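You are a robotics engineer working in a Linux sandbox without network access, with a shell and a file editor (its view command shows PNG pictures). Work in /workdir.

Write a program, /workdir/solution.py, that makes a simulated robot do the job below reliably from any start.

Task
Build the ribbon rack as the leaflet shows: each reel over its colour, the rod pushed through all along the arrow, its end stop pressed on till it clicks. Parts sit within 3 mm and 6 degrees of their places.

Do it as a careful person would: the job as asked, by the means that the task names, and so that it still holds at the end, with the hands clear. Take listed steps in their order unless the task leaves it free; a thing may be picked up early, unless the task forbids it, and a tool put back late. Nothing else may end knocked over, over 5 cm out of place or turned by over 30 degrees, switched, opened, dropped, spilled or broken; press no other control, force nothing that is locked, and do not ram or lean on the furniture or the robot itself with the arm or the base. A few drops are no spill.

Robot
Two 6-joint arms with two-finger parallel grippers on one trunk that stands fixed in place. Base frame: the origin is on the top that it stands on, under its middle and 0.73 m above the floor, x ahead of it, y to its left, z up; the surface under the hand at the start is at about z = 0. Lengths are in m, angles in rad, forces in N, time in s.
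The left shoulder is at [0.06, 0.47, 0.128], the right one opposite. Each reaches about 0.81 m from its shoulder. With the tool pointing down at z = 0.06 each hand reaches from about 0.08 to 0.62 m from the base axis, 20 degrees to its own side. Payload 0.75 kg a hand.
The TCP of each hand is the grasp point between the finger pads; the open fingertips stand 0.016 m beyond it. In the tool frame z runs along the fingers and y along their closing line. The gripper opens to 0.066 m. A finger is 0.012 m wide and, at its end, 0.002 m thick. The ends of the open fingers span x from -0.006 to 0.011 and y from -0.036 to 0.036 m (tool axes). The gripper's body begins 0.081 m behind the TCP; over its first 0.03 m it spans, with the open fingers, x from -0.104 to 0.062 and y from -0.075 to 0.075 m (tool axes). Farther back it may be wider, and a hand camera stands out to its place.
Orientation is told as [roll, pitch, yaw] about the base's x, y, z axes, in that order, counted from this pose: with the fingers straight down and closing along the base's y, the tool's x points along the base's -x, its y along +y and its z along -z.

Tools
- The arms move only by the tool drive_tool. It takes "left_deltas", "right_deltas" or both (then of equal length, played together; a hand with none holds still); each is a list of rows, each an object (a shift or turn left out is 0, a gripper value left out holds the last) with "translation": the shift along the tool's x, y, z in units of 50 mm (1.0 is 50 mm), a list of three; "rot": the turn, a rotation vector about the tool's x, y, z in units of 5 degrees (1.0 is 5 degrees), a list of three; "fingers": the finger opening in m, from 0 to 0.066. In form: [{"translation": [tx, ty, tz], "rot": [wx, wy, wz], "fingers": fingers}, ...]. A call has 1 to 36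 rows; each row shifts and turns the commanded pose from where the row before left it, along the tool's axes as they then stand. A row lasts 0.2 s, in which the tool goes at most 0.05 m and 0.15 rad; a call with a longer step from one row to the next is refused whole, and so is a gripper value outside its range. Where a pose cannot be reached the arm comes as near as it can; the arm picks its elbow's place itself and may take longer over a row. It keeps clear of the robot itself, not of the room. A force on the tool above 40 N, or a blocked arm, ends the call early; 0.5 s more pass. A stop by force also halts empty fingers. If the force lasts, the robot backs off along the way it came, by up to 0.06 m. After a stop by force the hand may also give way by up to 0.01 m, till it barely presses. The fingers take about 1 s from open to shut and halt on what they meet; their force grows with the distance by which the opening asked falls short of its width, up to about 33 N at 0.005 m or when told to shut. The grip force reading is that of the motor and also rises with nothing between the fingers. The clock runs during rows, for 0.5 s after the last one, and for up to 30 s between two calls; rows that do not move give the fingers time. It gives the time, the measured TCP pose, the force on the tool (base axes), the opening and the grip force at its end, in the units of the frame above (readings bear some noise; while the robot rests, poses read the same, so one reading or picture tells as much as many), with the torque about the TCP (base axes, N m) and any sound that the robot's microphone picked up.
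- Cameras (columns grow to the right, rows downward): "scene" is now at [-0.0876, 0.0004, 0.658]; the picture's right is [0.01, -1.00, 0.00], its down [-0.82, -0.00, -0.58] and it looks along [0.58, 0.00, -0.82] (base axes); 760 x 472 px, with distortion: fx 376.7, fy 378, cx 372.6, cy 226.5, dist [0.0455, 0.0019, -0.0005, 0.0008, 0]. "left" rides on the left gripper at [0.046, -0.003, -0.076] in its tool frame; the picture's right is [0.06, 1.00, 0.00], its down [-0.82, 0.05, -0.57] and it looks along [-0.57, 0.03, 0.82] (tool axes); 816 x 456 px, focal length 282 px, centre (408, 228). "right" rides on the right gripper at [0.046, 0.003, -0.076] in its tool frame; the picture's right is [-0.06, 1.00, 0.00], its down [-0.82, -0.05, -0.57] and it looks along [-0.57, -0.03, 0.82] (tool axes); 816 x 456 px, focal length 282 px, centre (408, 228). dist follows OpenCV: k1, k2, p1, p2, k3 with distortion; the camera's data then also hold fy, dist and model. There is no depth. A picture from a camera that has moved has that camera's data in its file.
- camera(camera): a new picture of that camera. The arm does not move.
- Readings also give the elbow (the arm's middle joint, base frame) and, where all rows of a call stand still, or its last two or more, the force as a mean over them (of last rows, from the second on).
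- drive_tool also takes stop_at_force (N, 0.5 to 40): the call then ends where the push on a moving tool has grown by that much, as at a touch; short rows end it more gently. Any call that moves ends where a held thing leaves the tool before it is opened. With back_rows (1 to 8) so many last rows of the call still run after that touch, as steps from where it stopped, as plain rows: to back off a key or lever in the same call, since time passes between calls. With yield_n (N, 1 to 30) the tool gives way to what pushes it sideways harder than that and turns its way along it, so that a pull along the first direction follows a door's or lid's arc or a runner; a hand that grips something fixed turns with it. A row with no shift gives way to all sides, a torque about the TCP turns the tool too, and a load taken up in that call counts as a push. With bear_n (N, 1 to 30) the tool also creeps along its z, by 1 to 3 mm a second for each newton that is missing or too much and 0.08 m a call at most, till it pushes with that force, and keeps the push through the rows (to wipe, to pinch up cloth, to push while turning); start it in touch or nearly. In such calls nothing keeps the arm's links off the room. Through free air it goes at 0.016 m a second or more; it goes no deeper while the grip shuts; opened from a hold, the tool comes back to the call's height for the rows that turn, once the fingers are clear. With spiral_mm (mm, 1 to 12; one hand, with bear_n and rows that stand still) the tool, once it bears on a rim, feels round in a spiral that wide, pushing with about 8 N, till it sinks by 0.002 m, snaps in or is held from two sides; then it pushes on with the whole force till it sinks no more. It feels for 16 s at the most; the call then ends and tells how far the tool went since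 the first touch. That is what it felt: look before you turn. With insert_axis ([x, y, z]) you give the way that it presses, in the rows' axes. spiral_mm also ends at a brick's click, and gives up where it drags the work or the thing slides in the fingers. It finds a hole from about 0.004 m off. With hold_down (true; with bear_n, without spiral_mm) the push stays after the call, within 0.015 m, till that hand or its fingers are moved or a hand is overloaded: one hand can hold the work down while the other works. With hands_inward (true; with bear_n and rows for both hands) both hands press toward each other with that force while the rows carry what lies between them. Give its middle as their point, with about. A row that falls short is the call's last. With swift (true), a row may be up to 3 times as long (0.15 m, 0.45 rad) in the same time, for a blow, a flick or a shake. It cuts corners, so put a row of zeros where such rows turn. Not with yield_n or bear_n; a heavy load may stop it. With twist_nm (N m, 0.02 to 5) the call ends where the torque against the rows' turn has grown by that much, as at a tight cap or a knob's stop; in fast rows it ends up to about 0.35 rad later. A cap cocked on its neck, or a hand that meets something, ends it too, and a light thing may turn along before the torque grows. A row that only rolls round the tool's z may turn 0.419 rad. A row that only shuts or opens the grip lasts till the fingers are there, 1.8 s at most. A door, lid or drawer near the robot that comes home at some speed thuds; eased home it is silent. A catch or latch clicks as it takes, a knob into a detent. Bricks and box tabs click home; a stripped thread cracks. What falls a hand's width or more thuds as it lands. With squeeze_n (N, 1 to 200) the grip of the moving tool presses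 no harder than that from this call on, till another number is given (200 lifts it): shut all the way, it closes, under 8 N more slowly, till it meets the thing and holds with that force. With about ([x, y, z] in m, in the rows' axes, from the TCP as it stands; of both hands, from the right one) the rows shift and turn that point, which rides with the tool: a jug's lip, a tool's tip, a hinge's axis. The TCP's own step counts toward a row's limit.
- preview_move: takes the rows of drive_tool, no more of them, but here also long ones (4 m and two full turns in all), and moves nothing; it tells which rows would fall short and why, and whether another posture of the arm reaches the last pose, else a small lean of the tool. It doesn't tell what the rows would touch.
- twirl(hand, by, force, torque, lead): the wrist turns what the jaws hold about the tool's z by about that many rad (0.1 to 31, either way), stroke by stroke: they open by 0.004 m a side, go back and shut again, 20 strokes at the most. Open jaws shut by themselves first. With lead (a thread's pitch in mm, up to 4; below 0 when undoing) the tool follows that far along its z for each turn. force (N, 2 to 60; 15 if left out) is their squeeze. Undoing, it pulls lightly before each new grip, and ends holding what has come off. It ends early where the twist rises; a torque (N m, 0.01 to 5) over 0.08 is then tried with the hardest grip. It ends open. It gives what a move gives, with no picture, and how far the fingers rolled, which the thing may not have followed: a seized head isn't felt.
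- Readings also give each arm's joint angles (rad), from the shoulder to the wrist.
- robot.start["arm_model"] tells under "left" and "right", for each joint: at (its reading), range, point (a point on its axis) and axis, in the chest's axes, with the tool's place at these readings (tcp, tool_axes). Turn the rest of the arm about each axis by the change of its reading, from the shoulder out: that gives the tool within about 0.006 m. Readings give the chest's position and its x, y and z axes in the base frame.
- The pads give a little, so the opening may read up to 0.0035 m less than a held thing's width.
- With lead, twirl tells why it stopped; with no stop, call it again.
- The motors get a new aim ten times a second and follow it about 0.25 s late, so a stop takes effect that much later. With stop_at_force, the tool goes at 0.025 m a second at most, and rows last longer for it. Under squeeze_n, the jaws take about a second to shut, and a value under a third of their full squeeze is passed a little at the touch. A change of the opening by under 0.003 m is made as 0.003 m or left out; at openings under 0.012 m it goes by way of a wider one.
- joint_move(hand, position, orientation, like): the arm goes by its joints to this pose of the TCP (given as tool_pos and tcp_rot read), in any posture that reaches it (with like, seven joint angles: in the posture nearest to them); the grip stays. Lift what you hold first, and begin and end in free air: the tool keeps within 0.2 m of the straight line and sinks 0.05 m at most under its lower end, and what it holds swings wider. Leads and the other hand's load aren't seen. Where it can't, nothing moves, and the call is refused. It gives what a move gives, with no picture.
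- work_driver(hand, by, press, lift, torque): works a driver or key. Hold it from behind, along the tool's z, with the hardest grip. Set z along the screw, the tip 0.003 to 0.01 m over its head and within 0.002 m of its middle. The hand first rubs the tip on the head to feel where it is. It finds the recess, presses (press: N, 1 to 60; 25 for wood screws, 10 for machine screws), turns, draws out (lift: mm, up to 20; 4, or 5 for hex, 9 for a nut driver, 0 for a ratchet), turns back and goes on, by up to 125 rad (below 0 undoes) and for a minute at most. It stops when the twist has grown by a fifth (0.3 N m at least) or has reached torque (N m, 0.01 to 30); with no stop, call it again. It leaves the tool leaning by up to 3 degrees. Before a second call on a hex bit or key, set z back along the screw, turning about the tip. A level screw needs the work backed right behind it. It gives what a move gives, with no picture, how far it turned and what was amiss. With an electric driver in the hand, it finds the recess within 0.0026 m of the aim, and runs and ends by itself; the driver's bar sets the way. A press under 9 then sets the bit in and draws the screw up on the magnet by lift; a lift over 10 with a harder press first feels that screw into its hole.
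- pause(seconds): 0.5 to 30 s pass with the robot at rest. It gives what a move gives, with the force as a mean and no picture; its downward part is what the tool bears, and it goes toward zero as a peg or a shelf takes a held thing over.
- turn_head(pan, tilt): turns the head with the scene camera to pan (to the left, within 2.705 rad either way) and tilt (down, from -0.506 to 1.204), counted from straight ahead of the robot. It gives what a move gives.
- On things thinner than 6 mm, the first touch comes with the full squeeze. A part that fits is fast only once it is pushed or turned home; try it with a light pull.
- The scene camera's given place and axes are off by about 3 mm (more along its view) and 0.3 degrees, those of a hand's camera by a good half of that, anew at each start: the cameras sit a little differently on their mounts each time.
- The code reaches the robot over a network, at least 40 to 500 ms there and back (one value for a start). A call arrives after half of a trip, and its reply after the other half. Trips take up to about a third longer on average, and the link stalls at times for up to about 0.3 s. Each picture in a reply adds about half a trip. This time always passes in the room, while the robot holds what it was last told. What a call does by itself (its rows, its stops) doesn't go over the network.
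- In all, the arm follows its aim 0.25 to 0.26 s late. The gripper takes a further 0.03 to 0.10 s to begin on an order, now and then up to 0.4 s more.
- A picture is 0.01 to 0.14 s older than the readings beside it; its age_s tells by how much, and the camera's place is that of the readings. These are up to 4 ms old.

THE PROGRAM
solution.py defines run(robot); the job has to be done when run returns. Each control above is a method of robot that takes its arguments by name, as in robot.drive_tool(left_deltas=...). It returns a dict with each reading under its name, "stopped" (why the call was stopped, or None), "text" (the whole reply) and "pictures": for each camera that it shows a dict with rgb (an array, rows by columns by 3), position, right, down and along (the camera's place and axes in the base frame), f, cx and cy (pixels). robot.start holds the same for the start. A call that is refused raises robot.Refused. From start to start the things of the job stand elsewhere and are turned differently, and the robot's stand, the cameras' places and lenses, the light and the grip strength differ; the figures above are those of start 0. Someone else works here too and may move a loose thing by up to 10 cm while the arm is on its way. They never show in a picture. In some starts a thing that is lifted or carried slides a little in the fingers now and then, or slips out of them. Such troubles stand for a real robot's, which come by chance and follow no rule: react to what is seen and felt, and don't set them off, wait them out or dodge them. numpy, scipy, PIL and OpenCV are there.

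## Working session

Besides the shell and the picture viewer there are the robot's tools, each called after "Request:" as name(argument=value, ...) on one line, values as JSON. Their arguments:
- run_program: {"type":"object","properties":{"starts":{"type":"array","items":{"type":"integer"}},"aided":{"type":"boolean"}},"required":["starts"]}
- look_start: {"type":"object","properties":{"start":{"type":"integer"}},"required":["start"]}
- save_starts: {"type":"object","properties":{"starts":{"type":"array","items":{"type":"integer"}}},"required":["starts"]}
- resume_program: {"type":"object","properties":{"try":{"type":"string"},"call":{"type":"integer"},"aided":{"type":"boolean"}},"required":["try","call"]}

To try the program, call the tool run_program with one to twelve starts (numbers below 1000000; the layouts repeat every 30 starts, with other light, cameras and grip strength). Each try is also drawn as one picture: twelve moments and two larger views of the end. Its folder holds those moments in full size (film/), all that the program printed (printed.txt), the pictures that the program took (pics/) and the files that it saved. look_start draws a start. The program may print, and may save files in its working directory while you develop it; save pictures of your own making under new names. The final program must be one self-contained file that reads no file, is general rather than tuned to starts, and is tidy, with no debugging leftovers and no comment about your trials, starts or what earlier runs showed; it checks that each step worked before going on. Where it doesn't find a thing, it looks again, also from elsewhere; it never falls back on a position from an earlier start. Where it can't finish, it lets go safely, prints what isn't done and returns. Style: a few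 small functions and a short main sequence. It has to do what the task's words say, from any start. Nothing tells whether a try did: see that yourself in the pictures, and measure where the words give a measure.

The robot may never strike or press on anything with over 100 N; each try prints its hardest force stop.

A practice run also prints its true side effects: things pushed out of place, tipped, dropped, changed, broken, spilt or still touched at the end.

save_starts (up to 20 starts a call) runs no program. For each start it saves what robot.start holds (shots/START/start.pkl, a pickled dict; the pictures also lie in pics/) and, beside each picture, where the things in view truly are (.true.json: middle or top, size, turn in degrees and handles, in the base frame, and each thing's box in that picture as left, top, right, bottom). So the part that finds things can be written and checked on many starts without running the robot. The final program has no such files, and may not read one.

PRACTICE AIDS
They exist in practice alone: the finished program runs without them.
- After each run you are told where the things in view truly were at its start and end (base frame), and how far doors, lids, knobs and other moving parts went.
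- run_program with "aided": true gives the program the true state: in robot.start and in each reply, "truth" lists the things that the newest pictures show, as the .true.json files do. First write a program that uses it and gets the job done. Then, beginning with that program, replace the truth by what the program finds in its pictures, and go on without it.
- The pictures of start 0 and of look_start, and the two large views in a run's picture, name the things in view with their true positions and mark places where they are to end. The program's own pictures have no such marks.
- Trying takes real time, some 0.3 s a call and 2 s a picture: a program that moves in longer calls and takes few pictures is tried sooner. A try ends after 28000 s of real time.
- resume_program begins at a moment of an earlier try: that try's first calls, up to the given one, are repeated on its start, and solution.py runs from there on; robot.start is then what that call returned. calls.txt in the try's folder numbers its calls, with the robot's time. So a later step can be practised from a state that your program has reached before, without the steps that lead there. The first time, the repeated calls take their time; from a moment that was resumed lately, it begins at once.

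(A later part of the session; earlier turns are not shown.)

```bash
cd /workdir && ls runs | tail -13 && sed -n '/SAVED divider 2 /,$p' runs/068_start134/log.txt | grep -v -E "back|forth" | head -90
```

```text
067_start49
068_start126
068_start129
068_start130
068_start131
068_start132
068_start133
068_start134
068_start139
068_start141
068_start143
068_start144
068_start149
SAVED divider 2 after call 72 time 194.60
PLAN divider [('left', 16, 60), ('right', 16, -60)]
 WAY left 16.00 0.00 0.00 12 [-76.0, 22.0, 105.0, -22.0, 61.0, 119.0] [-72.0, 48.0, 58.0, 21.0, 73.0, -93.0]
  sight left divider tray 0.70 502 [0.2 -2.9 6.8 -1.1 0.1 1.8]
  sight left divider tray 0.61 494 [-0.3 -0.9 -0.7 -0.5 -0.1 0.0]
  measure left divider 0.70 118 [-0.2 -0.2 -0.0 0.0 0.2 0.1]
  [d007_pick call 85]
   settle 0 [1.1 -0.9 2.0 0.1 -0.0 -0.1]
  at part [-0.3 0.6 -0.8 0.0 -0.1 0.1]
  hold 10.80 [-0.0 -0.7 1.6 -0.0 0.0 -0.0]
  sight left base 0.87 871 [-2.4 -3.3 -3.5 -1.7 -0.4 -0.2]
  measure left divider 0.76 101 [-0.2 0.2 0.0 0.1 -0.1 -0.1]
  DOWN -7 [2.1 -0.9 -0.8 0.4 -0.4 -0.3] [-5.3 12.1  6.9] 96
  sight left base 0.86 876 [0.0 0.0 -0.1 0.0 0.1 0.0]
  measure left divider 0.62 100 [0.0 -0.5 0.0 0.0 0.1 0.0]
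  [d008_resting call 97]
  THEN resting [2.1 -0.8 0.0 0.0 -0.3 -0.3] 97
 WAY right 16.00 0.00 0.00 12 [71.0, 40.0, 72.0, -20.0, 58.0, 65.0] [52.0, 37.0, 81.0, 12.0, 79.0, -147.0]
  sight right base 0.84 647 [0.7 -7.9 5.5 2.6 0.6 -0.5]
  sight right base 0.85 733 [-0.2 -0.3 -0.0 0.0 0.1 0.2]
  measure right divider 0.77 130 [-0.1 0.5 -0.1 -0.0 0.3 0.1]
  [d009_pick call 110]
   settle 0 [0.3 0.2 0.2 -0.2 -0.2 0.3]
  at part [1.1 -0.2 -1.0 -0.2 -0.4 0.1]
  hold 10.80 [-0.0 -0.3 1.6 0.2 -0.0 -0.0]
  sight right base 0.84 641 [-3.6 -5.9 -5.4 1.8 0.7 -1.4]
  measure right divider 0.49 101 [0.1 0.4 0.0 0.1 0.1 0.1]
  DOWN -7 [-0.9 0.8 1.4 -0.0 0.0 -0.4] [ 2.9  0.2 19.9] 122
  sight right base 0.85 558 [-0.0 0.1 0.1 0.1 0.2 0.1]
  measure right divider 0.61 100 [0.0 0.9 0.0 0.0 0.1 -0.0]
  [d010_resting call 123]
  THEN resting [-0.1 1.6 -0.0 0.0 0.0 -0.2] 123
  sight right base 0.73 920 [0.3 -0.5 -0.1 -0.3 -0.6 0.1]
  measure right divider 0.57 99 [-0.1 -0.0 -0.0 -0.0 -0.1 0.1]
  [d011_above call 126]
   settle 0 [0.6 0.5 -0.1 -0.0 -0.1 -0.0]
   settle 1 [0.3 -0.2 0.2 -0.1 0.2 0.1]
 START divider 0 [0.3 -0.2 0.2 -0.1 0.2 0.1] 130
  DOWN 7 [0.5 0.4 11.3 0.4 -0.1 -0.0] [ 1.4  1.6 12.9] 131
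  DOWN 7 [-0.1 -1.3 10.7 0.2 -0.2 -0.1] [9.3 7.  1. ] 132
  DOWN 7 [0.0 2.8 10.6 0.3 -0.1 0.1] [-11.2 -10.6  10.7] 133
  DOWN 7 [-2.0 0.8 10.6 0.3 -0.1 0.1] [-1.3 -4.5  3.3] 134
  DOWN 7 [2.0 0.7 10.6 0.3 -0.1 0.2] [4.2 7.6 0.2] 135
 INSERT failed divider 0
  sight right base 0.72 886 [0.0 0.1 -0.2 0.0 -0.0 -0.0]
  measure right divider 0.62 99 [-0.1 -0.1 -0.0 -0.0 -0.0 0.1]
  [d012_above call 138]
   settle 0 [1.1 0.1 -0.7 0.3 -0.1 -0.2]
   settle 1 [0.3 -0.3 -0.2 0.1 -0.1 0.2]
 START divider 1 [0.3 -0.3 -0.2 0.1 -0.1 0.2] 142
  DOWN 7 [-0.1 -0.2 10.8 0.4 0.1 -0.1] [ 2.4  1.6 10.3] 143
  DOWN 7 [-0.4 -2.1 10.6 -0.1 -0.1 -0.2] [ 9.9  9.4 -0.5] 144
  DOWN 7 [-0.3 1.8 10.5 -0.1 -0.1 -0.0] [ -9.1 -10.5   6.8] 145
  DOWN 7 [-2.4 -0.3 10.6 -0.1 -0.1 -0.0] [-1.  -2.2  1.5] 146
  DOWN 7 [1.3 -0.5 10.6 -0.2 -0.1 0.0] [ 7.1  8.9 -1.9] 147
 INSERT failed divider 1
  sight right base 0.73 886 [0.1 -0.0 0.2 0.0 -0.0 -0.1]
  measure right divider 0.62 100 [0.0 -0.1 -0.0 -0.0 0.0 -0.0]
  [d013_above call 150]
   settle 0 [1.0 -0.8 0.6 -0.2 -0.1 -0.1]
   settle 1 [-0.7 -0.9 0.2 -0.1 0.1 0.1]
   settle 2 [0.5 0.4 -1.2 0.0 0.2 0.1]
 START divider 2 [0.5 0.4 -1.2 0.0 0.2 0.1] 156
  DOWN 7 [-0.3 -0.3 10.9 0.0 0.2 0.3] [-1.6 -1.5  8.8] 157
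  DOWN 7 [-0.5 -2.3 10.9 -0.5 -0.3 0.2] [ 7.6  6.6 -1.9] 158
  DOWN 7 [-0.1 1.2 10.9 0.1 -0.1 0.4] [ -9.  -11.    7.7] 159
  DOWN 7 [-2.3 -1.0 11.0 0.1 -0.0 0.3] [4.1 0.6 4.7] 160
  DOWN 7 [1.2 -0.9 10.7 -0.1 -0.1 0.1] [ 7.4 11.1 -0.3] 161
 INSERT failed divider 2
TROUBLE divider 2 the divider does not go in
SAVED divider 2 trouble1 after call 161 time 382.30
TROUBLE divider 2 the right arm cannot reach [ 0.307 -0.399  0.265]
SAVED divider 2 trouble2 after call 167 time 391.80
TROUBLE divider 2 the right arm cannot reach [ 0.307 -0.399  0.265]
SAVED divider 2 trouble3 after call 173 time 400.60
time: 414.3
left_tool_pos: [0.3017, 0.4001, 0.2557]
left_tcp_rot: [0.007, 0.014, -0.008]
left_contact_force: [5.0, -2.1, 1.3]
left_torque: [0.02, -0.16, -0.02]
left_gripper_width: 0.0537
left_finger_force: 0.0
left_joint angles: [0.283, -0.342, 0.0, 1.829, -0.003, 1.669, 0.274]
left_elbow: [0.0171, 
TROUBLE divider 2 the right arm was stopped: out of reach
SAVED divider 2 trouble4 after call 180 time 414.30
TROUBLE divider 2 the right arm cannot reach [ 0.307 -0.399  0.265]
```

```bash
cd /workdir && sed -n '/SAVED guide bar after/,$p' runs/068_start141/log.txt | grep -v -E "  back|  forth" | head -50; echo ======; sed -n '/SAVED guide bar after/,$p' runs/068_start132/log.txt | grep -v -E "  back|  forth" | head -50
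```

```text
SAVED guide bar after call 780 time 1374.10
PLAN guide bar [('right', 16, 0)]
 WAY right 14.75 1.25 13.77 14 [93.0, 13.0, 121.0, 1.0, 51.0, 9.0] [56.0, 37.0, 78.0, 3.0, 61.0, 144.0]
  sight right guide bar 0.57 237 [-0.6 -12.4 -3.5 1.8 -1.3 0.7]
  sight right guide bar 0.59 251 [0.1 0.5 -0.9 -0.0 -0.1 -0.1]
  measure right guide bar 0.59 253 [-0.0 0.0 0.0 -0.0 -0.2 0.0]
  [d074_pick call 790]
   settle 0 [-0.5 -0.2 0.6 0.1 -0.1 0.1]
  at part [0.1 0.0 -1.0 -0.0 0.3 -0.1]
  hold 12.90 [0.3 0.0 1.5 0.0 -0.3 0.0]
  FLY right 6.66 5.34 -8.43 12.35
  sight right base 0.48 365 [-5.1 -5.5 1.3 2.1 -1.4 0.7]
  measure right guide bar 0.62 237 [-0.0 -0.2 -0.0 -0.0 0.1 0.1]
  DOWN -7 [-0.3 1.9 0.7 0.3 0.5 0.2] [ 1.  -0.3 17.9] 801
  sight right base 0.55 334 [0.1 -0.8 -0.3 0.1 0.1 -0.2]
  measure right guide bar 0.63 238 [0.0 -0.1 0.0 -0.0 -0.0 0.3]
  [d075_resting call 802]
  THEN resting [-0.0 1.7 -0.0 0.3 -0.0 0.2] 802
  sight right base 0.63 358 [0.5 0.4 0.5 -0.2 -0.1 0.3]
  measure right guide bar 0.60 238 [-0.0 0.1 -0.0 0.0 -0.0 -0.1]
  [d076_above call 805]
   settle 0 [1.0 -1.0 -2.2 -0.3 -0.3 0.1]
   settle 1 [0.4 0.5 -1.5 -0.2 0.1 0.0]
 START guide bar 0 [0.4 0.5 -1.5 -0.2 0.1 0.0] 809
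  DOWN 9 [0.3 0.9 12.2 -0.2 -0.0 -0.1] [0.2 1.2 5.6] 810
  SPIRAL [-4.4  1.5 -7.9] None
 INSERT ok guide bar 0
  sight right base 0.80 294 [-0.2 2.6 -2.1 -0.2 0.0 -0.0]
  measure right guide bar 0.20 116 [0.0 0.1 8.6 -0.0 0.2 -0.0]
 SEATED guide bar False [0.0 -0.0 0.0 0.0 0.0 0.0] 0.00 816
  [d077_seated call 816]
TROUBLE guide bar the guide bar does not sit right
SAVED guide bar trouble1 after call 816 time 1460.50
   find base 1170 0.74 0.74 0.74 0.62
   find scale holder 226 0.87 0.87 0.89 0.88
  [d078_scene call 826]
PLAN guide bar [('right', 16, 0)]
 WAY right 14.75 1.25 13.77 14 [56.0, 37.0, 78.0, 3.0, 61.0, 144.0] [56.0, 37.0, 78.0, 3.0, 61.0, 144.0]
  sight right base 0.52 517 [-0.0 -1.1 1.6 0.8 -0.0 0.3]
  sight right base 0.47 575 [-0.1 -0.9 -0.2 -0.1 0.2 -0.2]
  measure right guide bar 0.36 246 [0.0 -9.7 0.0 0.0 -0.0 -2.6]
  [d079_pick call 836]
   settle 0 [-1.2 0.8 1.8 0.1 0.1 -0.0]
  at part [0.5 1.0 0.2 -0.4 -0.3 -0.2]
  opening 8.90
TROUBLE guide bar the guide bar was not gripped
SAVED guide bar trouble2 after call 841 time 1517.80
   find base 1165 0.78 0.78 0.78 0.63
   find scale holder 219 0.89 0.88 0.88 0.88
  [d080_scene call 851]
======
SAVED guide bar after call 777 time 1367.70
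PLAN guide bar [('right', 15, 0)]
 WAY right 14.75 1.25 12.59 14 [9.0, 20.0, 112.0, 7.0, 49.0, 86.0] [48.0, 51.0, 54.0, 4.0, 72.0, 127.0]
  sight right guide bar 0.61 225 [-1.8 -2.2 3.6 0.2 -0.9 0.3]
  sight right guide bar 0.61 244 [-0.1 -0.3 -0.1 0.0 -0.0 0.1]
  measure right guide bar 0.61 244 [0.0 -0.0 0.0 -0.0 -0.0 -0.0]
  [d073_pick call 788]
   settle 0 [0.6 0.9 0.7 -0.2 -0.2 -0.1]
  at part [0.0 0.8 -0.3 -0.0 0.3 -0.1]
  hold 13.00 [-0.2 0.0 1.0 0.0 -0.3 0.0]
  sight right base 0.53 326 [3.6 0.2 -1.6 0.5 0.8 -1.0]
  measure right guide bar 0.50 235 [-0.0 -0.1 0.0 -0.0 -0.1 -0.5]
  DOWN -7 [1.4 0.3 -1.2 -0.0 -0.2 -0.7] [-6.3 -7.8 11.3] 798
  sight right base 0.72 360 [-0.7 -0.1 -0.2 -0.3 0.2 0.1]
  measure right guide bar 0.65 222 [-3.0 -0.1 -0.0 0.0 0.0 0.2]
  [d074_resting call 799]
  THEN resting [-2.1 0.8 0.0 -0.2 0.0 -0.2] 799
  sight right base 0.61 388 [0.3 -0.5 -0.0 -0.5 -0.0 -0.1]
  measure right guide bar 0.70 229 [0.0 0.1 -0.0 0.0 -1.0 0.1]
  [d075_above call 802]
   settle 0 [0.6 0.8 -1.2 0.2 0.1 -0.1]
   settle 1 [-0.3 -0.2 -1.7 -0.1 0.1 0.1]
 START guide bar 0 [-0.3 -0.2 -1.7 -0.1 0.1 0.1] 806
  DOWN 9 [-1.4 1.2 15.9 0.2 0.5 -0.1] [ 3.3  2.4 14.8] 807
   STOPPED 808 stopped in row 3 (right hand): it sank and bears again, or is held from two sides; the commanded pose is now the measured one
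  SPIRAL [ 0.9  3.8 -9.4] stopped in row 3 (right hand): it sank and bears again, or is held from two sides; the commanded pose is now the measured one
 INSERT ok guide bar 0
  sight right base 0.49 374 [0.5 -0.5 1.3 0.2 -0.6 0.3]
  measure right guide bar 0.39 108 [0.0 0.3 16.3 -0.0 2.2 -0.1]
 SEATED guide bar True [0.0 0.3 16.3 -0.0 2.2 -0.1] 21.05 813
  [d076_seated call 813]
TROUBLE guide bar the guide bar does not sit right
SAVED guide bar trouble1 after call 813 time 1430.70
   find base 1089 0.79 0.78 0.49 0.76
   find scale holder 213 0.80 0.80 0.69 0.72
  [d077_scene call 823]
PLAN guide bar [('right', 15, 0)]
 WAY right 14.75 1.25 12.59 14 [47.0, 49.0, 55.0, 6.0, 72.0, 125.0] [48.0, 51.0, 55.0, 4.0, 72.0, 126.0]
  sight right base 0.69 386 [5.6 -0.9 -1.2 -0.1 0.5 -0.5]
  sight right base 0.61 514 [-0.6 -0.1 -0.1 -0.3 0.2 0.1]
  measure right guide bar 0.37 245 [-0.0 7.7 0.0 -0.0 0.0 -1.0]
  [d078_pick call 833]
   settle 0 [0.7 -0.3 -0.1 -0.1 -0.2 0.1]
  at part [-1.1 -1.8 -1.0 0.0 0.2 0.3]
  opening 0.00
TROUBLE guide bar the guide bar was not gripped
SAVED guide bar trouble2 after call 839 time 1482.70
   find base 1093 0.75 0.75 0.50 0.52
   find scale holder 214 0.80 0.80 0.68 0.72
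  [d079_scene call 849]
```

```bash
cd /workdir && python3 mont.py runs/068_start141/d074_pick.jpg runs/068_start141/d075_resting.jpg runs/068_start141/d076_above.jpg runs/068_start141/d077_seated.jpg runs/068_start132/d073_pick.jpg runs/068_start132/d074_resting.jpg runs/068_start132/d075_above.jpg runs/068_start132/d076_seated.jpg -c 2 -s 1 -o v/a.png; python3 tq.py 068_start141 guide | head -30;  python3 tq.py 068_start132 guide | head -30; cat tq.py tr.py
```

```text
SAVED guide bar after call 780 time 1374.10
 WAY right 14.75 1.25 13.77 14 [93.0, 13.0, 121.0, 1.0, 51.0, 9.0] [56.0, 37.0, 78.0, 3.0, 61.0, 144.0] 
  DOWN -7 [-0.3 1.9 0.7 0.3 0.5 0.2] [ 1.  -0.3 17.9] 801    T(53 -47 27) yaw 0 tilt 0
  THEN resting [-0.0 1.7 -0.0 0.3 -0.0 0.2] 802    T(53 -47 27) yaw 0 tilt 0
 START guide bar 0 [0.4 0.5 -1.5 -0.2 0.1 0.0] 809    T(54 -29 54) yaw -1 tilt 0
  DOWN 9 [0.3 0.9 12.2 -0.2 -0.0 -0.1] [0.2 1.2 5.6] 810    T(54 -28 45) yaw -1 tilt 2
  SPIRAL [-4.4  1.5 -7.9] None 
 SEATED guide bar False [0.0 -0.0 0.0 0.0 0.0 0.0] 0.00 816    T(52 -42 29) yaw -3 tilt 90
TROUBLE guide bar the guide bar does not sit right 
SAVED guide bar trouble1 after call 816 time 1460.50
 WAY right 14.75 1.25 13.77 14 [56.0, 37.0, 78.0, 3.0, 61.0, 144.0] [56.0, 37.0, 78.0, 3.0, 61.0, 144.0] 
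TROUBLE guide bar the guide bar was not gripped 
SAVED guide bar trouble2 after call 841 time 1517.80
 WAY right 14.75 1.25 13.77 14 [57.0, 36.0, 80.0, 3.0, 60.0, 148.0] [56.0, 37.0, 78.0, 3.0, 61.0, 144.0] 
TROUBLE guide bar the guide bar was not gripped 
SAVED guide bar trouble3 after call 868 time 1575.20
 WAY right 14.75 1.25 13.77 14 [57.0, 36.0, 80.0, 3.0, 60.0, 146.0] [56.0, 37.0, 78.0, 3.0, 61.0, 144.0] 
TROUBLE guide bar the guide bar was not gripped 
SAVED guide bar trouble4 after call 894 time 1630.80
 WAY right 14.75 1.25 13.77 14 [57.0, 37.0, 79.0, 3.0, 60.0, 144.0] [56.0, 37.0, 78.0, 3.0, 61.0, 144.0] 
TROUBLE guide bar the guide bar is not where it was 
SAVED guide bar after call 777 time 1367.70
 WAY right 14.75 1.25 12.59 14 [9.0, 20.0, 112.0, 7.0, 49.0, 86.0] [48.0, 51.0, 54.0, 4.0, 72.0, 127.0] 
  DOWN -7 [1.4 0.3 -1.2 -0.0 -0.2 -0.7] [-6.3 -7.8 11.3] 798    T(11 -50 27) yaw 0 tilt 0
  THEN resting [-2.1 0.8 0.0 -0.2 0.0 -0.2] 799    T(11 -50 27) yaw 0 tilt 0
 START guide bar 0 [-0.3 -0.2 -1.7 -0.1 0.1 0.1] 806    T(9 -27 55) yaw 1 tilt 1
  DOWN 9 [-1.4 1.2 15.9 0.2 0.5 -0.1] [ 3.3  2.4 14.8] 807    T(10 -29 47) yaw 1 tilt 2
   STOPPED 808 stopped in row 3 (right hand): it sank and bears again, or is held from two sides; the commanded pose is now the measured one 
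  SPIRAL [ 0.9  3.8 -9.4] stopped in row 3 (right hand): it sank and bears again, or is held from two sides; the commanded pose is now the measured one 
 SEATED guide bar True [0.0 0.3 16.3 -0.0 2.2 -0.1] 21.05 813    T(15 -39 29) yaw -1 tilt 90
TROUBLE guide bar the guide bar does not sit right 
SAVED guide bar trouble1 after call 813 time 1430.70
 WAY right 14.75 1.25 12.59 14 [47.0, 49.0, 55.0, 6.0, 72.0, 125.0] [48.0, 51.0, 55.0, 4.0, 72.0, 126.0] 
TROUBLE guide bar the guide bar was not gripped 
SAVED guide bar trouble2 after call 839 time 1482.70
 WAY right 12.63 1.25 12.59 14 [47.0, 50.0, 53.0, 6.0, 73.0, 126.0] [48.0, 51.0, 55.0, 4.0, 72.0, 126.0] 
TROUBLE guide bar the guide bar was not gripped 
SAVED guide bar trouble3 after call 865 time 1530.70
 WAY right 13.34 1.25 12.59 14 [46.0, 50.0, 53.0, 6.0, 73.0, 126.0] [48.0, 51.0, 55.0, 4.0, 72.0, 126.0] 
TROUBLE guide bar the guide bar was not gripped 
SAVED guide bar trouble4 after call 891 time 1579.00
 WAY right 12.29 1.25 12.59 14 [46.0, 50.0, 52.0, 6.0, 73.0, 126.0] [48.0, 51.0, 55.0, 4.0, 72.0, 126.0] 
TROUBLE guide bar the guide bar was not gripped 
"""tq.py run : key log lines with the truth of the held part at that call"""
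import json, sys, re, numpy as np
run=sys.argv[1]; TR={}; base=None
for l in open(f'/workdir/runs/{run}/truths.jsonl'):
    c,cam,t,T=json.loads(l); b=[x for x in T if x['name']=='rack base']
    if b: base=b[0]
    TR[c]=(base,T)
def tru(c,name):
    base,T=TR.get(c,(None,[])); 
    if not base: return ''
    a=np.radians(base['yaw']); out=[]
    for x in T:
        if name in x['name']:
            d=np.array(x['centre'])-base['centre']; out.append((np.hypot(*d[:2])-(x['centre'][2]>.0425)*x['centre'][2]*10,'   T(%.0f %.0f %.0f) yaw %.0f tilt %s'%(1000*(d[0]*np.cos(a)+d[1]*np.sin(a)),1000*(-d[0]*np.sin(a)+d[1]*np.cos(a)),x['centre'][2]*1000,(x['yaw']-base['yaw']+90)%180-90,x.get('tilt'))))
    return min(out)[1] if out else ''
name=sys.argv[2] if len(sys.argv)>2 else ''
for l in open(f'/workdir/runs/{run}/log.txt'):
    l=l.rstrip()
    if l.startswith('SAVED'):
        w=l.split()[1]; name={'threading':'rod','pushing':'rod','end':'stop'}.get(w,w)
        if len(sys.argv)>2 and name in sys.argv[2:]: print(l)
    if len(sys.argv)>2 and name not in sys.argv[2:]: continue
    if re.search('START|DOWN|THEN|SPIRAL|TRIAL|TROUBLE|SEATED|WAY|STOPPED|ENTRY|PUSH|ALONG|PRESS',l):
        m=re.search(r' (\d+)$',l)
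        print(l[:200], tru(int(m.group(1)),name) if m else '')
"""tr.py run name lo hi : truth of a part in the rack's frame (mm), printed when it changes"""
import json, sys, numpy as np
run,name,lo,hi=sys.argv[1],sys.argv[2],int(sys.argv[3]),int(sys.argv[4]); base=None; last=None
for l in open(f'/workdir/runs/{run}/truths.jsonl'):
    c,cam,t,T=json.loads(l)
    b=[x for x in T if x['name']=='rack base']
    if b: base=b[0]
    if lo<=c<=hi:
        a=np.radians(base['yaw']); out=[]
        for x in T:
            if x['name']==name:
                d=np.array(x['centre'])-base['centre']; out.append('(%.0f %.0f %.0f) yaw %.0f tilt %s z %s'%(1000*(d[0]*np.cos(a)+d[1]*np.sin(a)),1000*(-d[0]*np.sin(a)+d[1]*np.cos(a)),x['centre'][2]*1000,(x['yaw']-base['yaw']+180)%360-180,x.get('tilt'),x.get('foot_top_z')))
        s=' | '.join(out)+'  base %s'%base['centre'][:2]
        if s!=last and out: print(c,cam or '',s)
        last=s
```

View /workdir/v/a.png

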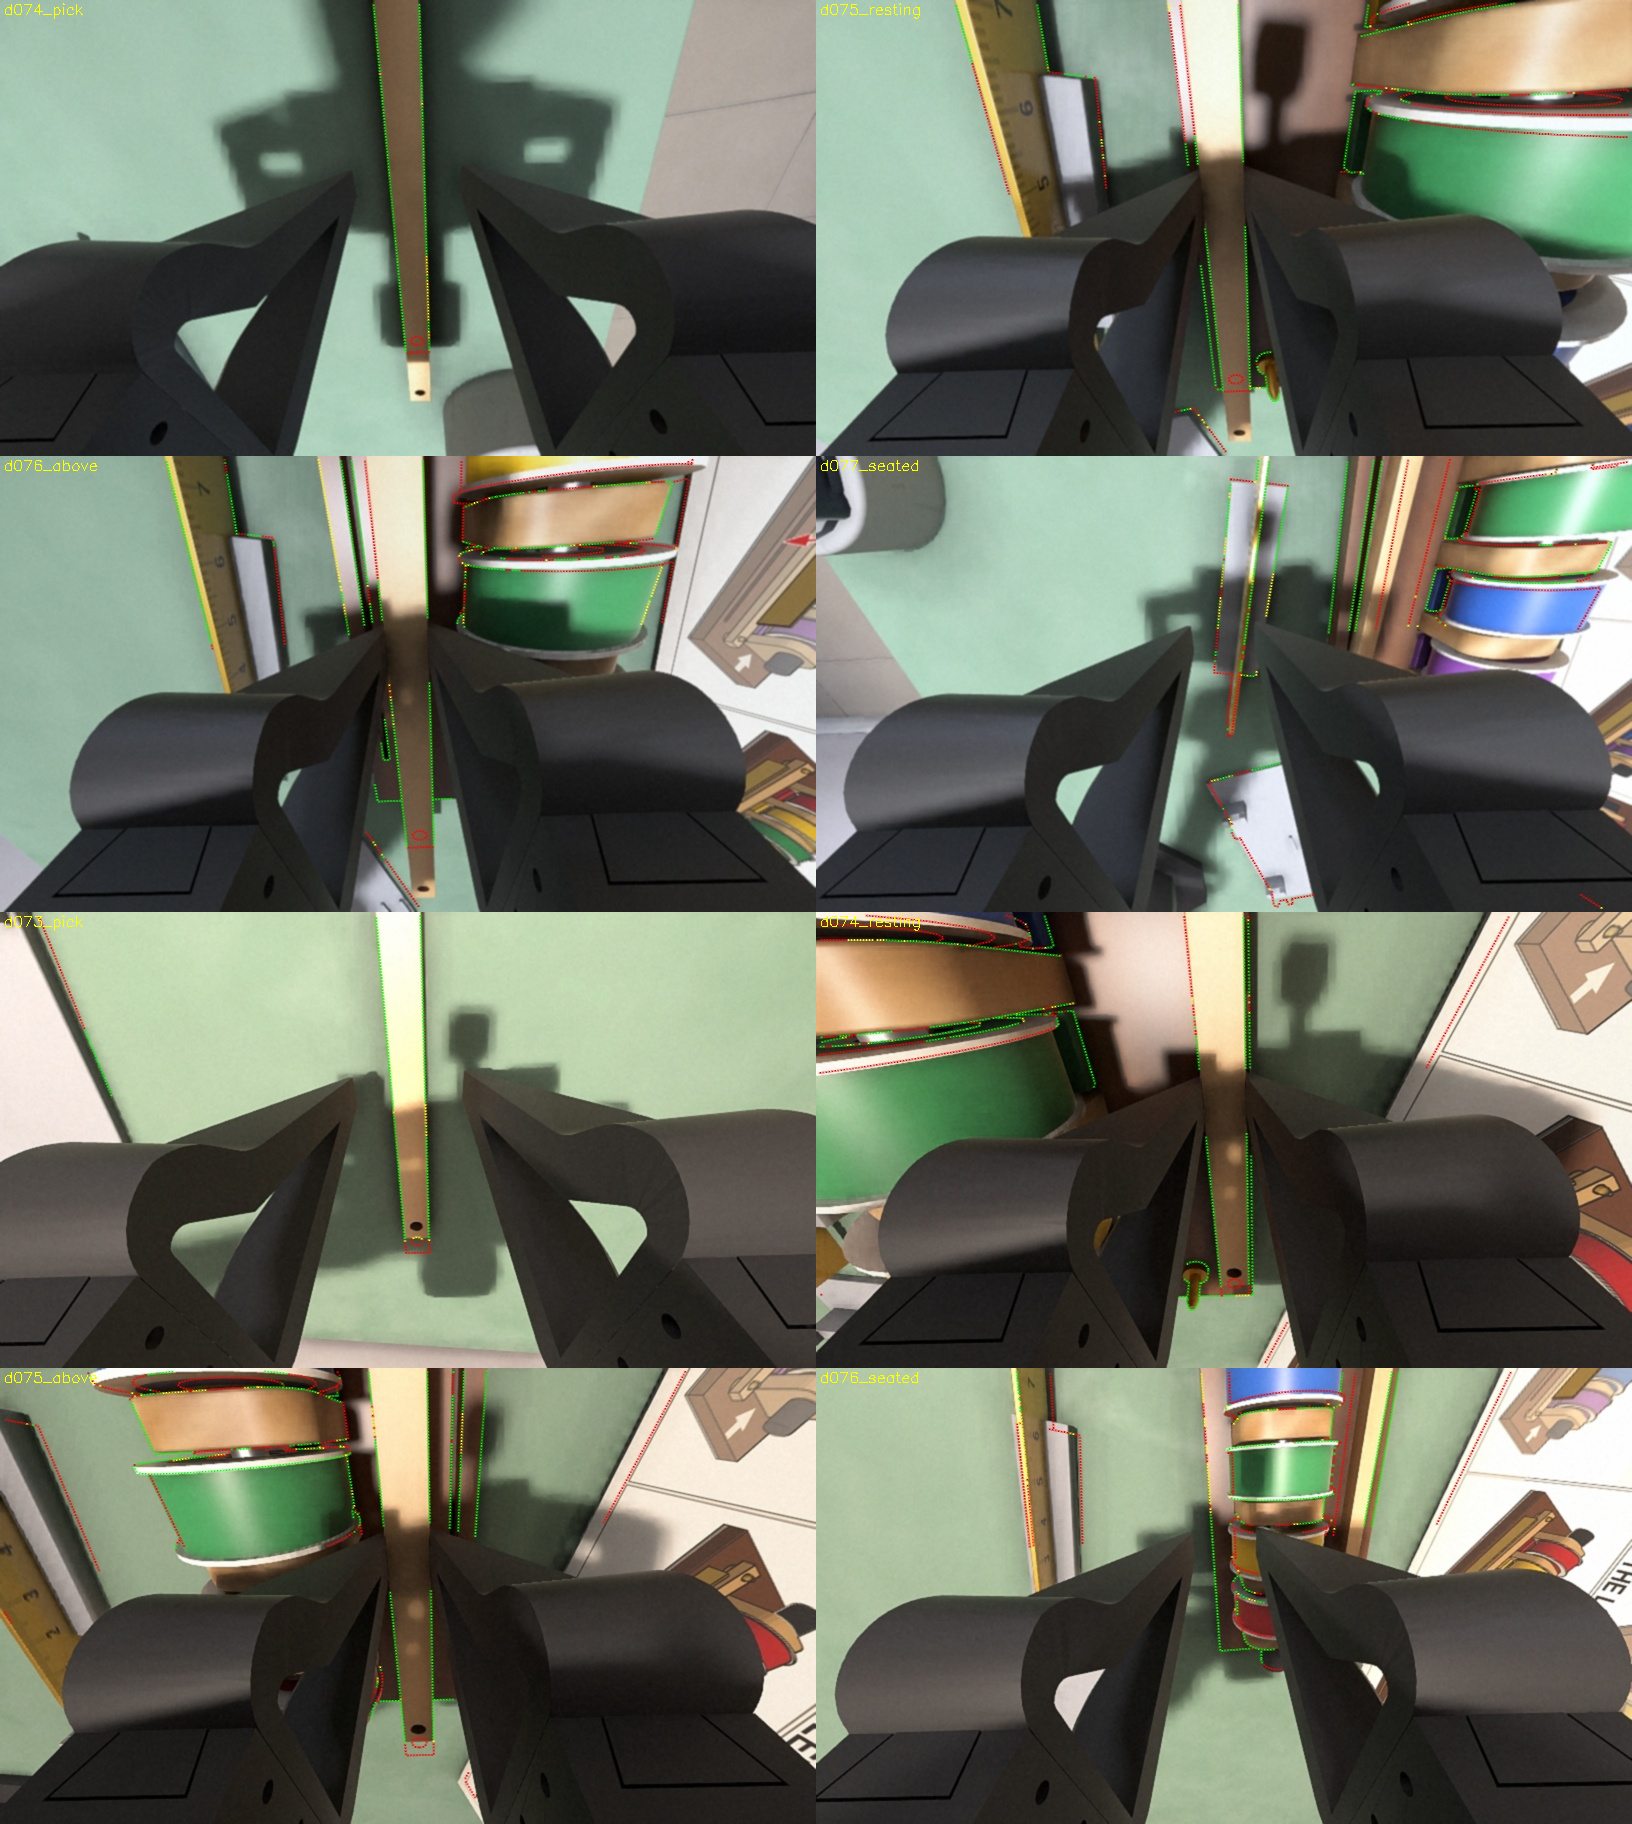

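```bash
cd /workdir && python3 tr.py 068_start141 'guide bar' 0 795 | head; python3 tr.py 068_start132 'guide bar' 0 792 | head -5; echo; python3 tq.py 068_start134 divider | sed -n 1,40p | cut -c1-150; echo; sed -n '/SAVED divider 5 after/,$p' runs/068_start139/log.txt | grep -v -E "  back|  forth" | head -50 | cut -c1-200
```

```text
1  (163 -300 5) yaw -7 tilt 0 z [0.0, 0.01]  base [0.342, -0.054]
696  (160 -305 5) yaw -8 tilt 0 z [0.0, 0.01]  base [0.344, -0.052]
764  (161 -305 5) yaw -8 tilt 0 z [0.0, 0.01]  base [0.344, -0.051]
787  (144 -303 5) yaw -8 tilt 0 z [0.0, 0.01]  base [0.344, -0.051]
788 right (106 -298 5) yaw -8 tilt 0 z [0.0, 0.01]  base [0.344, -0.051]
1  (-328 61 5) yaw -2 tilt 0 z [0.0, 0.01]  base [0.38, -0.042]
297  (-324 63 5) yaw -2 tilt 0 z [0.0, 0.01]  base [0.383, -0.046]
716  (-323 63 5) yaw -2 tilt 0 z [0.0, 0.01]  base [0.383, -0.047]
718  (-322 58 5) yaw -1 tilt 0 z [0.0, 0.01]  base [0.384, -0.049]

SAVED divider 1 after call 5 time 4.80
 WAY left 12.67 3.33 0.00 12 [-69.0, 35.0, 90.0, -33.0, 74.0, 129.0] [-79.0, 54.0, 52.0, 36.0, 79.0, -103.0] 
  DOWN -7 [0.8 -1.4 -1.0 0.2 -0.1 -0.2] [-3.5 13.2  7.5] 28    T(40 -28 53) yaw 0 tilt 0
  THEN resting [1.2 -0.5 0.0 -0.0 -0.1 -0.3] 29    T(39 -28 53) yaw 0 tilt 0
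 WAY right 16.00 0.00 0.00 12 [69.0, 38.0, 77.0, -20.0, 55.0, 64.0] [48.0, 33.0, 87.0, 11.0, 77.0, -151.0] 
  DOWN -7 [-3.1 -0.6 -0.8 0.3 0.5 -0.2] [ 3.1  0.8 17.6] 56    T(-82 -31 53) yaw 0 tilt 0
  THEN resting [-2.4 1.0 0.0 0.0 0.2 0.0] 57    T(-82 -31 53) yaw 0 tilt 0
 START divider 0 [0.1 -0.1 0.6 0.0 0.0 0.1] 64    T(-99 16 63) yaw 0 tilt 1
  DOWN 7 [0.1 0.4 11.1 0.2 -0.3 -0.3] [-1.1 -0.7 10.5] 65    T(-99 17 52) yaw 0 tilt 1
  DOWN 7 [-0.2 -0.9 9.5 -0.0 -0.1 -0.3] [ 7.3  4.8 -1.1] 66    T(-100 18 50) yaw 0 tilt 0
  DOWN 0.50 [-0.1 -0.9 2.1 -0.1 -0.1 -0.0] [1.6 0.2 3.8] 67    T(-100 18 43) yaw 0 tilt 0
 SEATED divider True [0.3 0.7 -0.8 0.5 0.2 -0.3] 1.03 72    T(-100 18 41) yaw 0 tilt 0
SAVED divider 2 after call 72 time 194.60
 WAY left 16.00 0.00 0.00 12 [-76.0, 22.0, 105.0, -22.0, 61.0, 119.0] [-72.0, 48.0, 58.0, 21.0, 73.0, -93.0] 
  DOWN -7 [2.1 -0.9 -0.8 0.4 -0.4 -0.3] [-5.3 12.1  6.9] 96    T(58 -29 53) yaw 0 tilt 0
  THEN resting [2.1 -0.8 0.0 0.0 -0.3 -0.3] 97    T(58 -29 53) yaw 0 tilt 0
 WAY right 16.00 0.00 0.00 12 [71.0, 40.0, 72.0, -20.0, 58.0, 65.0] [52.0, 37.0, 81.0, 12.0, 79.0, -147.0] 
  DOWN -7 [-0.9 0.8 1.4 -0.0 0.0 -0.4] [ 2.9  0.2 19.9] 122    T(-60 -30 53) yaw 0 tilt 0
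  THEN resting [-0.1 1.6 -0.0 0.0 0.0 -0.2] 123    T(-60 -30 53) yaw 0 tilt 0
 START divider 0 [0.3 -0.2 0.2 -0.1 0.2 0.1] 130    T(-59 17 63) yaw 0 tilt 1
  DOWN 7 [0.5 0.4 11.3 0.4 -0.1 -0.0] [ 1.4  1.6 12.9] 131    T(-59 17 52) yaw 0 tilt 0
  DOWN 7 [-0.1 -1.3 10.7 0.2 -0.2 -0.1] [9.3 7.  1. ] 132    T(-59 18 51) yaw 0 tilt 0
  DOWN 7 [0.0 2.8 10.6 0.3 -0.1 0.1] [-11.2 -10.6  10.7] 133    T(-59 18 51) yaw 0 tilt 0
  DOWN 7 [-2.0 0.8 10.6 0.3 -0.1 0.1] [-1.3 -4.5  3.3] 134    T(-59 18 51) yaw 0 tilt 0
  DOWN 7 [2.0 0.7 10.6 0.3 -0.1 0.2] [4.2 7.6 0.2] 135    T(-59 18 51) yaw 0 tilt 0
 START divider 1 [0.3 -0.3 -0.2 0.1 -0.1 0.2] 142    T(-59 17 63) yaw 0 tilt 0
  DOWN 7 [-0.1 -0.2 10.8 0.4 0.1 -0.1] [ 2.4  1.6 10.3] 143    T(-59 17 52) yaw 0 tilt 1
  DOWN 7 [-0.4 -2.1 10.6 -0.1 -0.1 -0.2] [ 9.9  9.4 -0.5] 144    T(-60 17 52) yaw 0 tilt 2
  DOWN 7 [-0.3 1.8 10.5 -0.1 -0.1 -0.0] [ -9.1 -10.5   6.8] 145    T(-60 17 52) yaw 0 tilt 2
  DOWN 7 [-2.4 -0.3 10.6 -0.1 -0.1 -0.0] [-1.  -2.2  1.5] 146    T(-60 17 52) yaw 0 tilt 2
  DOWN 7 [1.3 -0.5 10.6 -0.2 -0.1 0.0] [ 7.1  8.9 -1.9] 147    T(-60 17 52) yaw 0 tilt 2
 START divider 2 [0.5 0.4 -1.2 0.0 0.2 0.1] 156    T(-58 18 62) yaw 0 tilt 2
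  DOWN 7 [-0.3 -0.3 10.9 0.0 0.2 0.3] [-1.6 -1.5  8.8] 157    T(-59 17 52) yaw 0 tilt 2
  DOWN 7 [-0.5 -2.3 10.9 -0.5 -0.3 0.2] [ 7.6  6.6 -1.9] 158    T(-60 17 52) yaw 0 tilt 2
  DOWN 7 [-0.1 1.2 10.9 0.1 -0.1 0.4] [ -9.  -11.    7.7] 159    T(-59 17 52) yaw 0 tilt 2
  DOWN 7 [-2.3 -1.0 11.0 0.1 -0.0 0.3] [4.1 0.6 4.7] 160    T(-59 17 52) yaw 0 tilt 2
  DOWN 7 [1.2 -0.9 10.7 -0.1 -0.1 0.1] [ 7.4 11.1 -0.3] 161    T(-60 17 52) yaw 0 tilt 2
TROUBLE divider 2 the divider does not go in 
SAVED divider 2 trouble1 after call 161 time 382.30
TROUBLE divider 2 the right arm cannot reach [ 0.307 -0.399  0.265] 

SAVED divider 5 after call 206 time 409.10
PLAN divider [('left', 8, -60)]
 WAY left 8.07 4.00 0.00 12 [-18.0, 13.0, 130.0, -31.0, 75.0, 154.0] [-64.0, 42.0, 82.0, 58.0, 44.0, -95.0]
  sight left divider tray 0.68 225 [14.2 -9.3 4.8 2.4 1.7 -4.8]
  sight left divider tray 0.75 399 [-0.2 -1.3 -0.1 0.1 -0.2 0.5]
  measure left divider 0.95 119 [-0.2 0.3 -0.1 -0.3 0.2 0.3]
  [d021_pick call 217]
   settle 0 [0.5 0.0 0.8 0.4 -0.2 -0.1]
  at part [0.5 -0.7 0.4 -0.2 -0.2 0.1]
  hold 10.90 [0.0 0.2 0.1 -0.1 0.0 0.0]
   STOPPED 224 stopped in row 4 (left hand): the held thing left the tool; the commanded pose is now the measured one
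time: 446.3
left_tool_pos: [0.1654, 0.3279, 0.1355]
left_tcp_rot: [-0.033, -0.719, -2.637]
left_contact_force: [1.6, -0.6, 0.4]
left_torque: [0.04, 0.1, -0.04]
left_gripper_width: 0.0
left_finger_force: 20.4
left_joint angles: [0.36, -0.269, 0.0, 2.353, 0.501, 1.595, -2.417]
left_elbow: [0.0391, 0.4
TROUBLE divider 5 the left arm was stopped: stopped in row 4 (left hand): the held thing left the tool; the commanded pose is now the measured one
SAVED divider 5 trouble1 after call 224 time 446.30
   find base 1128 0.85 0.85 0.63 0.85
   find divider tray 675 0.81 0.74 0.74 0.72
   find divider 3160 0.64 0.64 0.64 0.61
   find divider 2043 0.64 0.62 0.63 0.68
   find divider 1370 0.84 0.77 0.75 0.85
   find reel tray 669 0.77 0.78 0.78 0.78
   find rod tray 794 0.86 0.72 0.84 0.73
   find guide bar 202 0.89 0.87 0.81 0.78
   find scale holder 231 0.84 0.84 0.77 0.74
  [d022_scene call 235]
PLAN divider [('left', 15, -60)]
TROUBLE divider 5 the left arm finds no way to reach the divider and its place
SAVED divider 5 trouble2 after call 237 time 493.10
   find base 1139 0.85 0.85 0.63 0.86
   find divider tray 578 0.89 0.78 0.77 0.89
   find divider 199 0.84 0.77 0.85 0.74
   find reel tray 679 0.77 0.77 0.54 0.78
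   find rod tray 793 0.86 0.72 0.84 0.73
   find guide bar 200 0.89 0.82 0.85 0.80
   find scale holder 232 0.84 0.84 0.78 0.73
  [d023_scene call 246]
PLAN divider [('left', 15, -60)]
TROUBLE divider 5 the left arm finds no way to reach the divider and its place
SAVED divider 5 trouble3 after call 248 time 528.80
   find base 1140 0.85 0.85 0.63 0.85
   find divider tray 575 0.89 0.77 0.76 0.89
   find divider 200 0.84 0.77 0.74 0.85
   find reel tray 666 0.78 0.78 0.77 0.40
```

```bash
cd /workdir && python3 mont.py runs/068_start134/d009_pick.jpg runs/068_start134/d010_resting.jpg runs/068_start134/d011_above.jpg runs/068_start134/d005_above.jpg -c 2 -s 1 -o v/a.png || ls runs/068_start134/*.jpg
```

```text
(no output)
```

View /workdir/v/a.png

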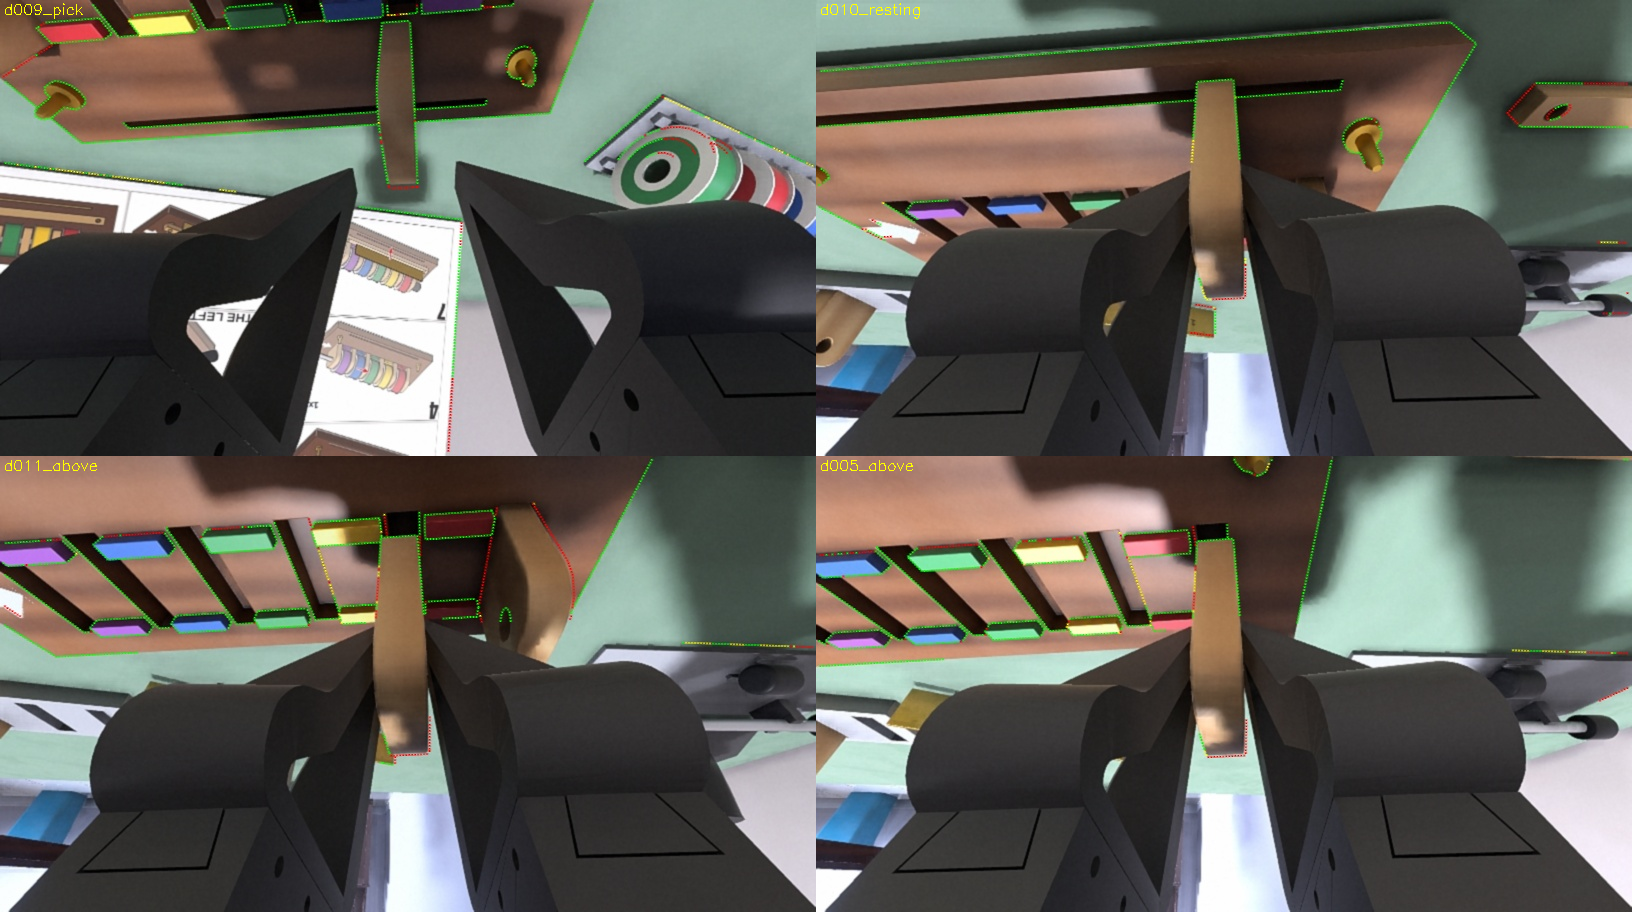

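```bash
cd /workdir && python3 - <<'E'
import json
for l in open('runs/068_start139/truths.jsonl'):
    c,cam,t,T=json.loads(l)
    if 216<=c<=226:
        print(c,cam,t,[(x['centre'],x['yaw'],x.get('tilt')) for x in T if x['name']=='divider' and x['centre'][1]>0.2])
E
sed -n 220,228p runs/068_start139/calls.txt | cut -c1-300; grep -l "held thing left" runs/0[5-6]*/log.txt; grep -c "not where it was" runs/06[58]*/log.txt | grep -v ":0"
```

```text
216 None 433.4 [([0.133, 0.355, 0.037], -63.0, 0), ([0.153, 0.316, 0.037], -63.0, 0)]
217 left None [([0.133, 0.355, 0.037], -63.0, 0), ([0.153, 0.316, 0.037], -63.0, 0)]
218 None 435.0 [([0.133, 0.355, 0.037], -63.0, 0), ([0.153, 0.316, 0.037], -63.0, 0)]
219 None 436.8 [([0.133, 0.355, 0.037], -63.0, 0), ([0.153, 0.316, 0.037], -63.0, 0)]
220 None 438.7 [([0.133, 0.355, 0.037], -63.0, 0), ([0.153, 0.316, 0.037], -63.0, 0)]
221 None 441.4 [([0.133, 0.355, 0.037], -63.0, 0), ([0.153, 0.316, 0.037], -63.0, 0)]
222 None 442.7 [([0.133, 0.355, 0.037], -63.0, 0), ([0.153, 0.315, 0.037], -62.0, 1)]
223 None 444.2 [([0.133, 0.355, 0.037], -63.0, 0), ([0.154, 0.316, 0.051], -63.0, 1)]
224 None 446.3 [([0.133, 0.355, 0.037], -63.0, 0), ([0.109, 0.254, 0.009], -169.0, 85)]
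225 None 447.4 [([0.133, 0.355, 0.037], -63.0, 0), ([0.109, 0.255, 0.006], -165.0, 90)]
226 None 449.0 [([0.133, 0.355, 0.037], -63.0, 0), ([0.109, 0.255, 0.006], -165.0, 90)]
220 438.7 s drive_tool
221 441.4 s drive_tool
222 442.7 s drive_tool
223 444.2 s drive_tool
224 446.3 s drive_tool
225 447.4 s drive_tool
226 449.0 s drive_tool
227 450.3 s drive_tool
228 451.3 s joint_move
runs/051_start64/log.txt
runs/054_start64/log.txt
runs/068_start139/log.txt
runs/068_start141/log.txt:1
runs/068_start149/log.txt:1
```

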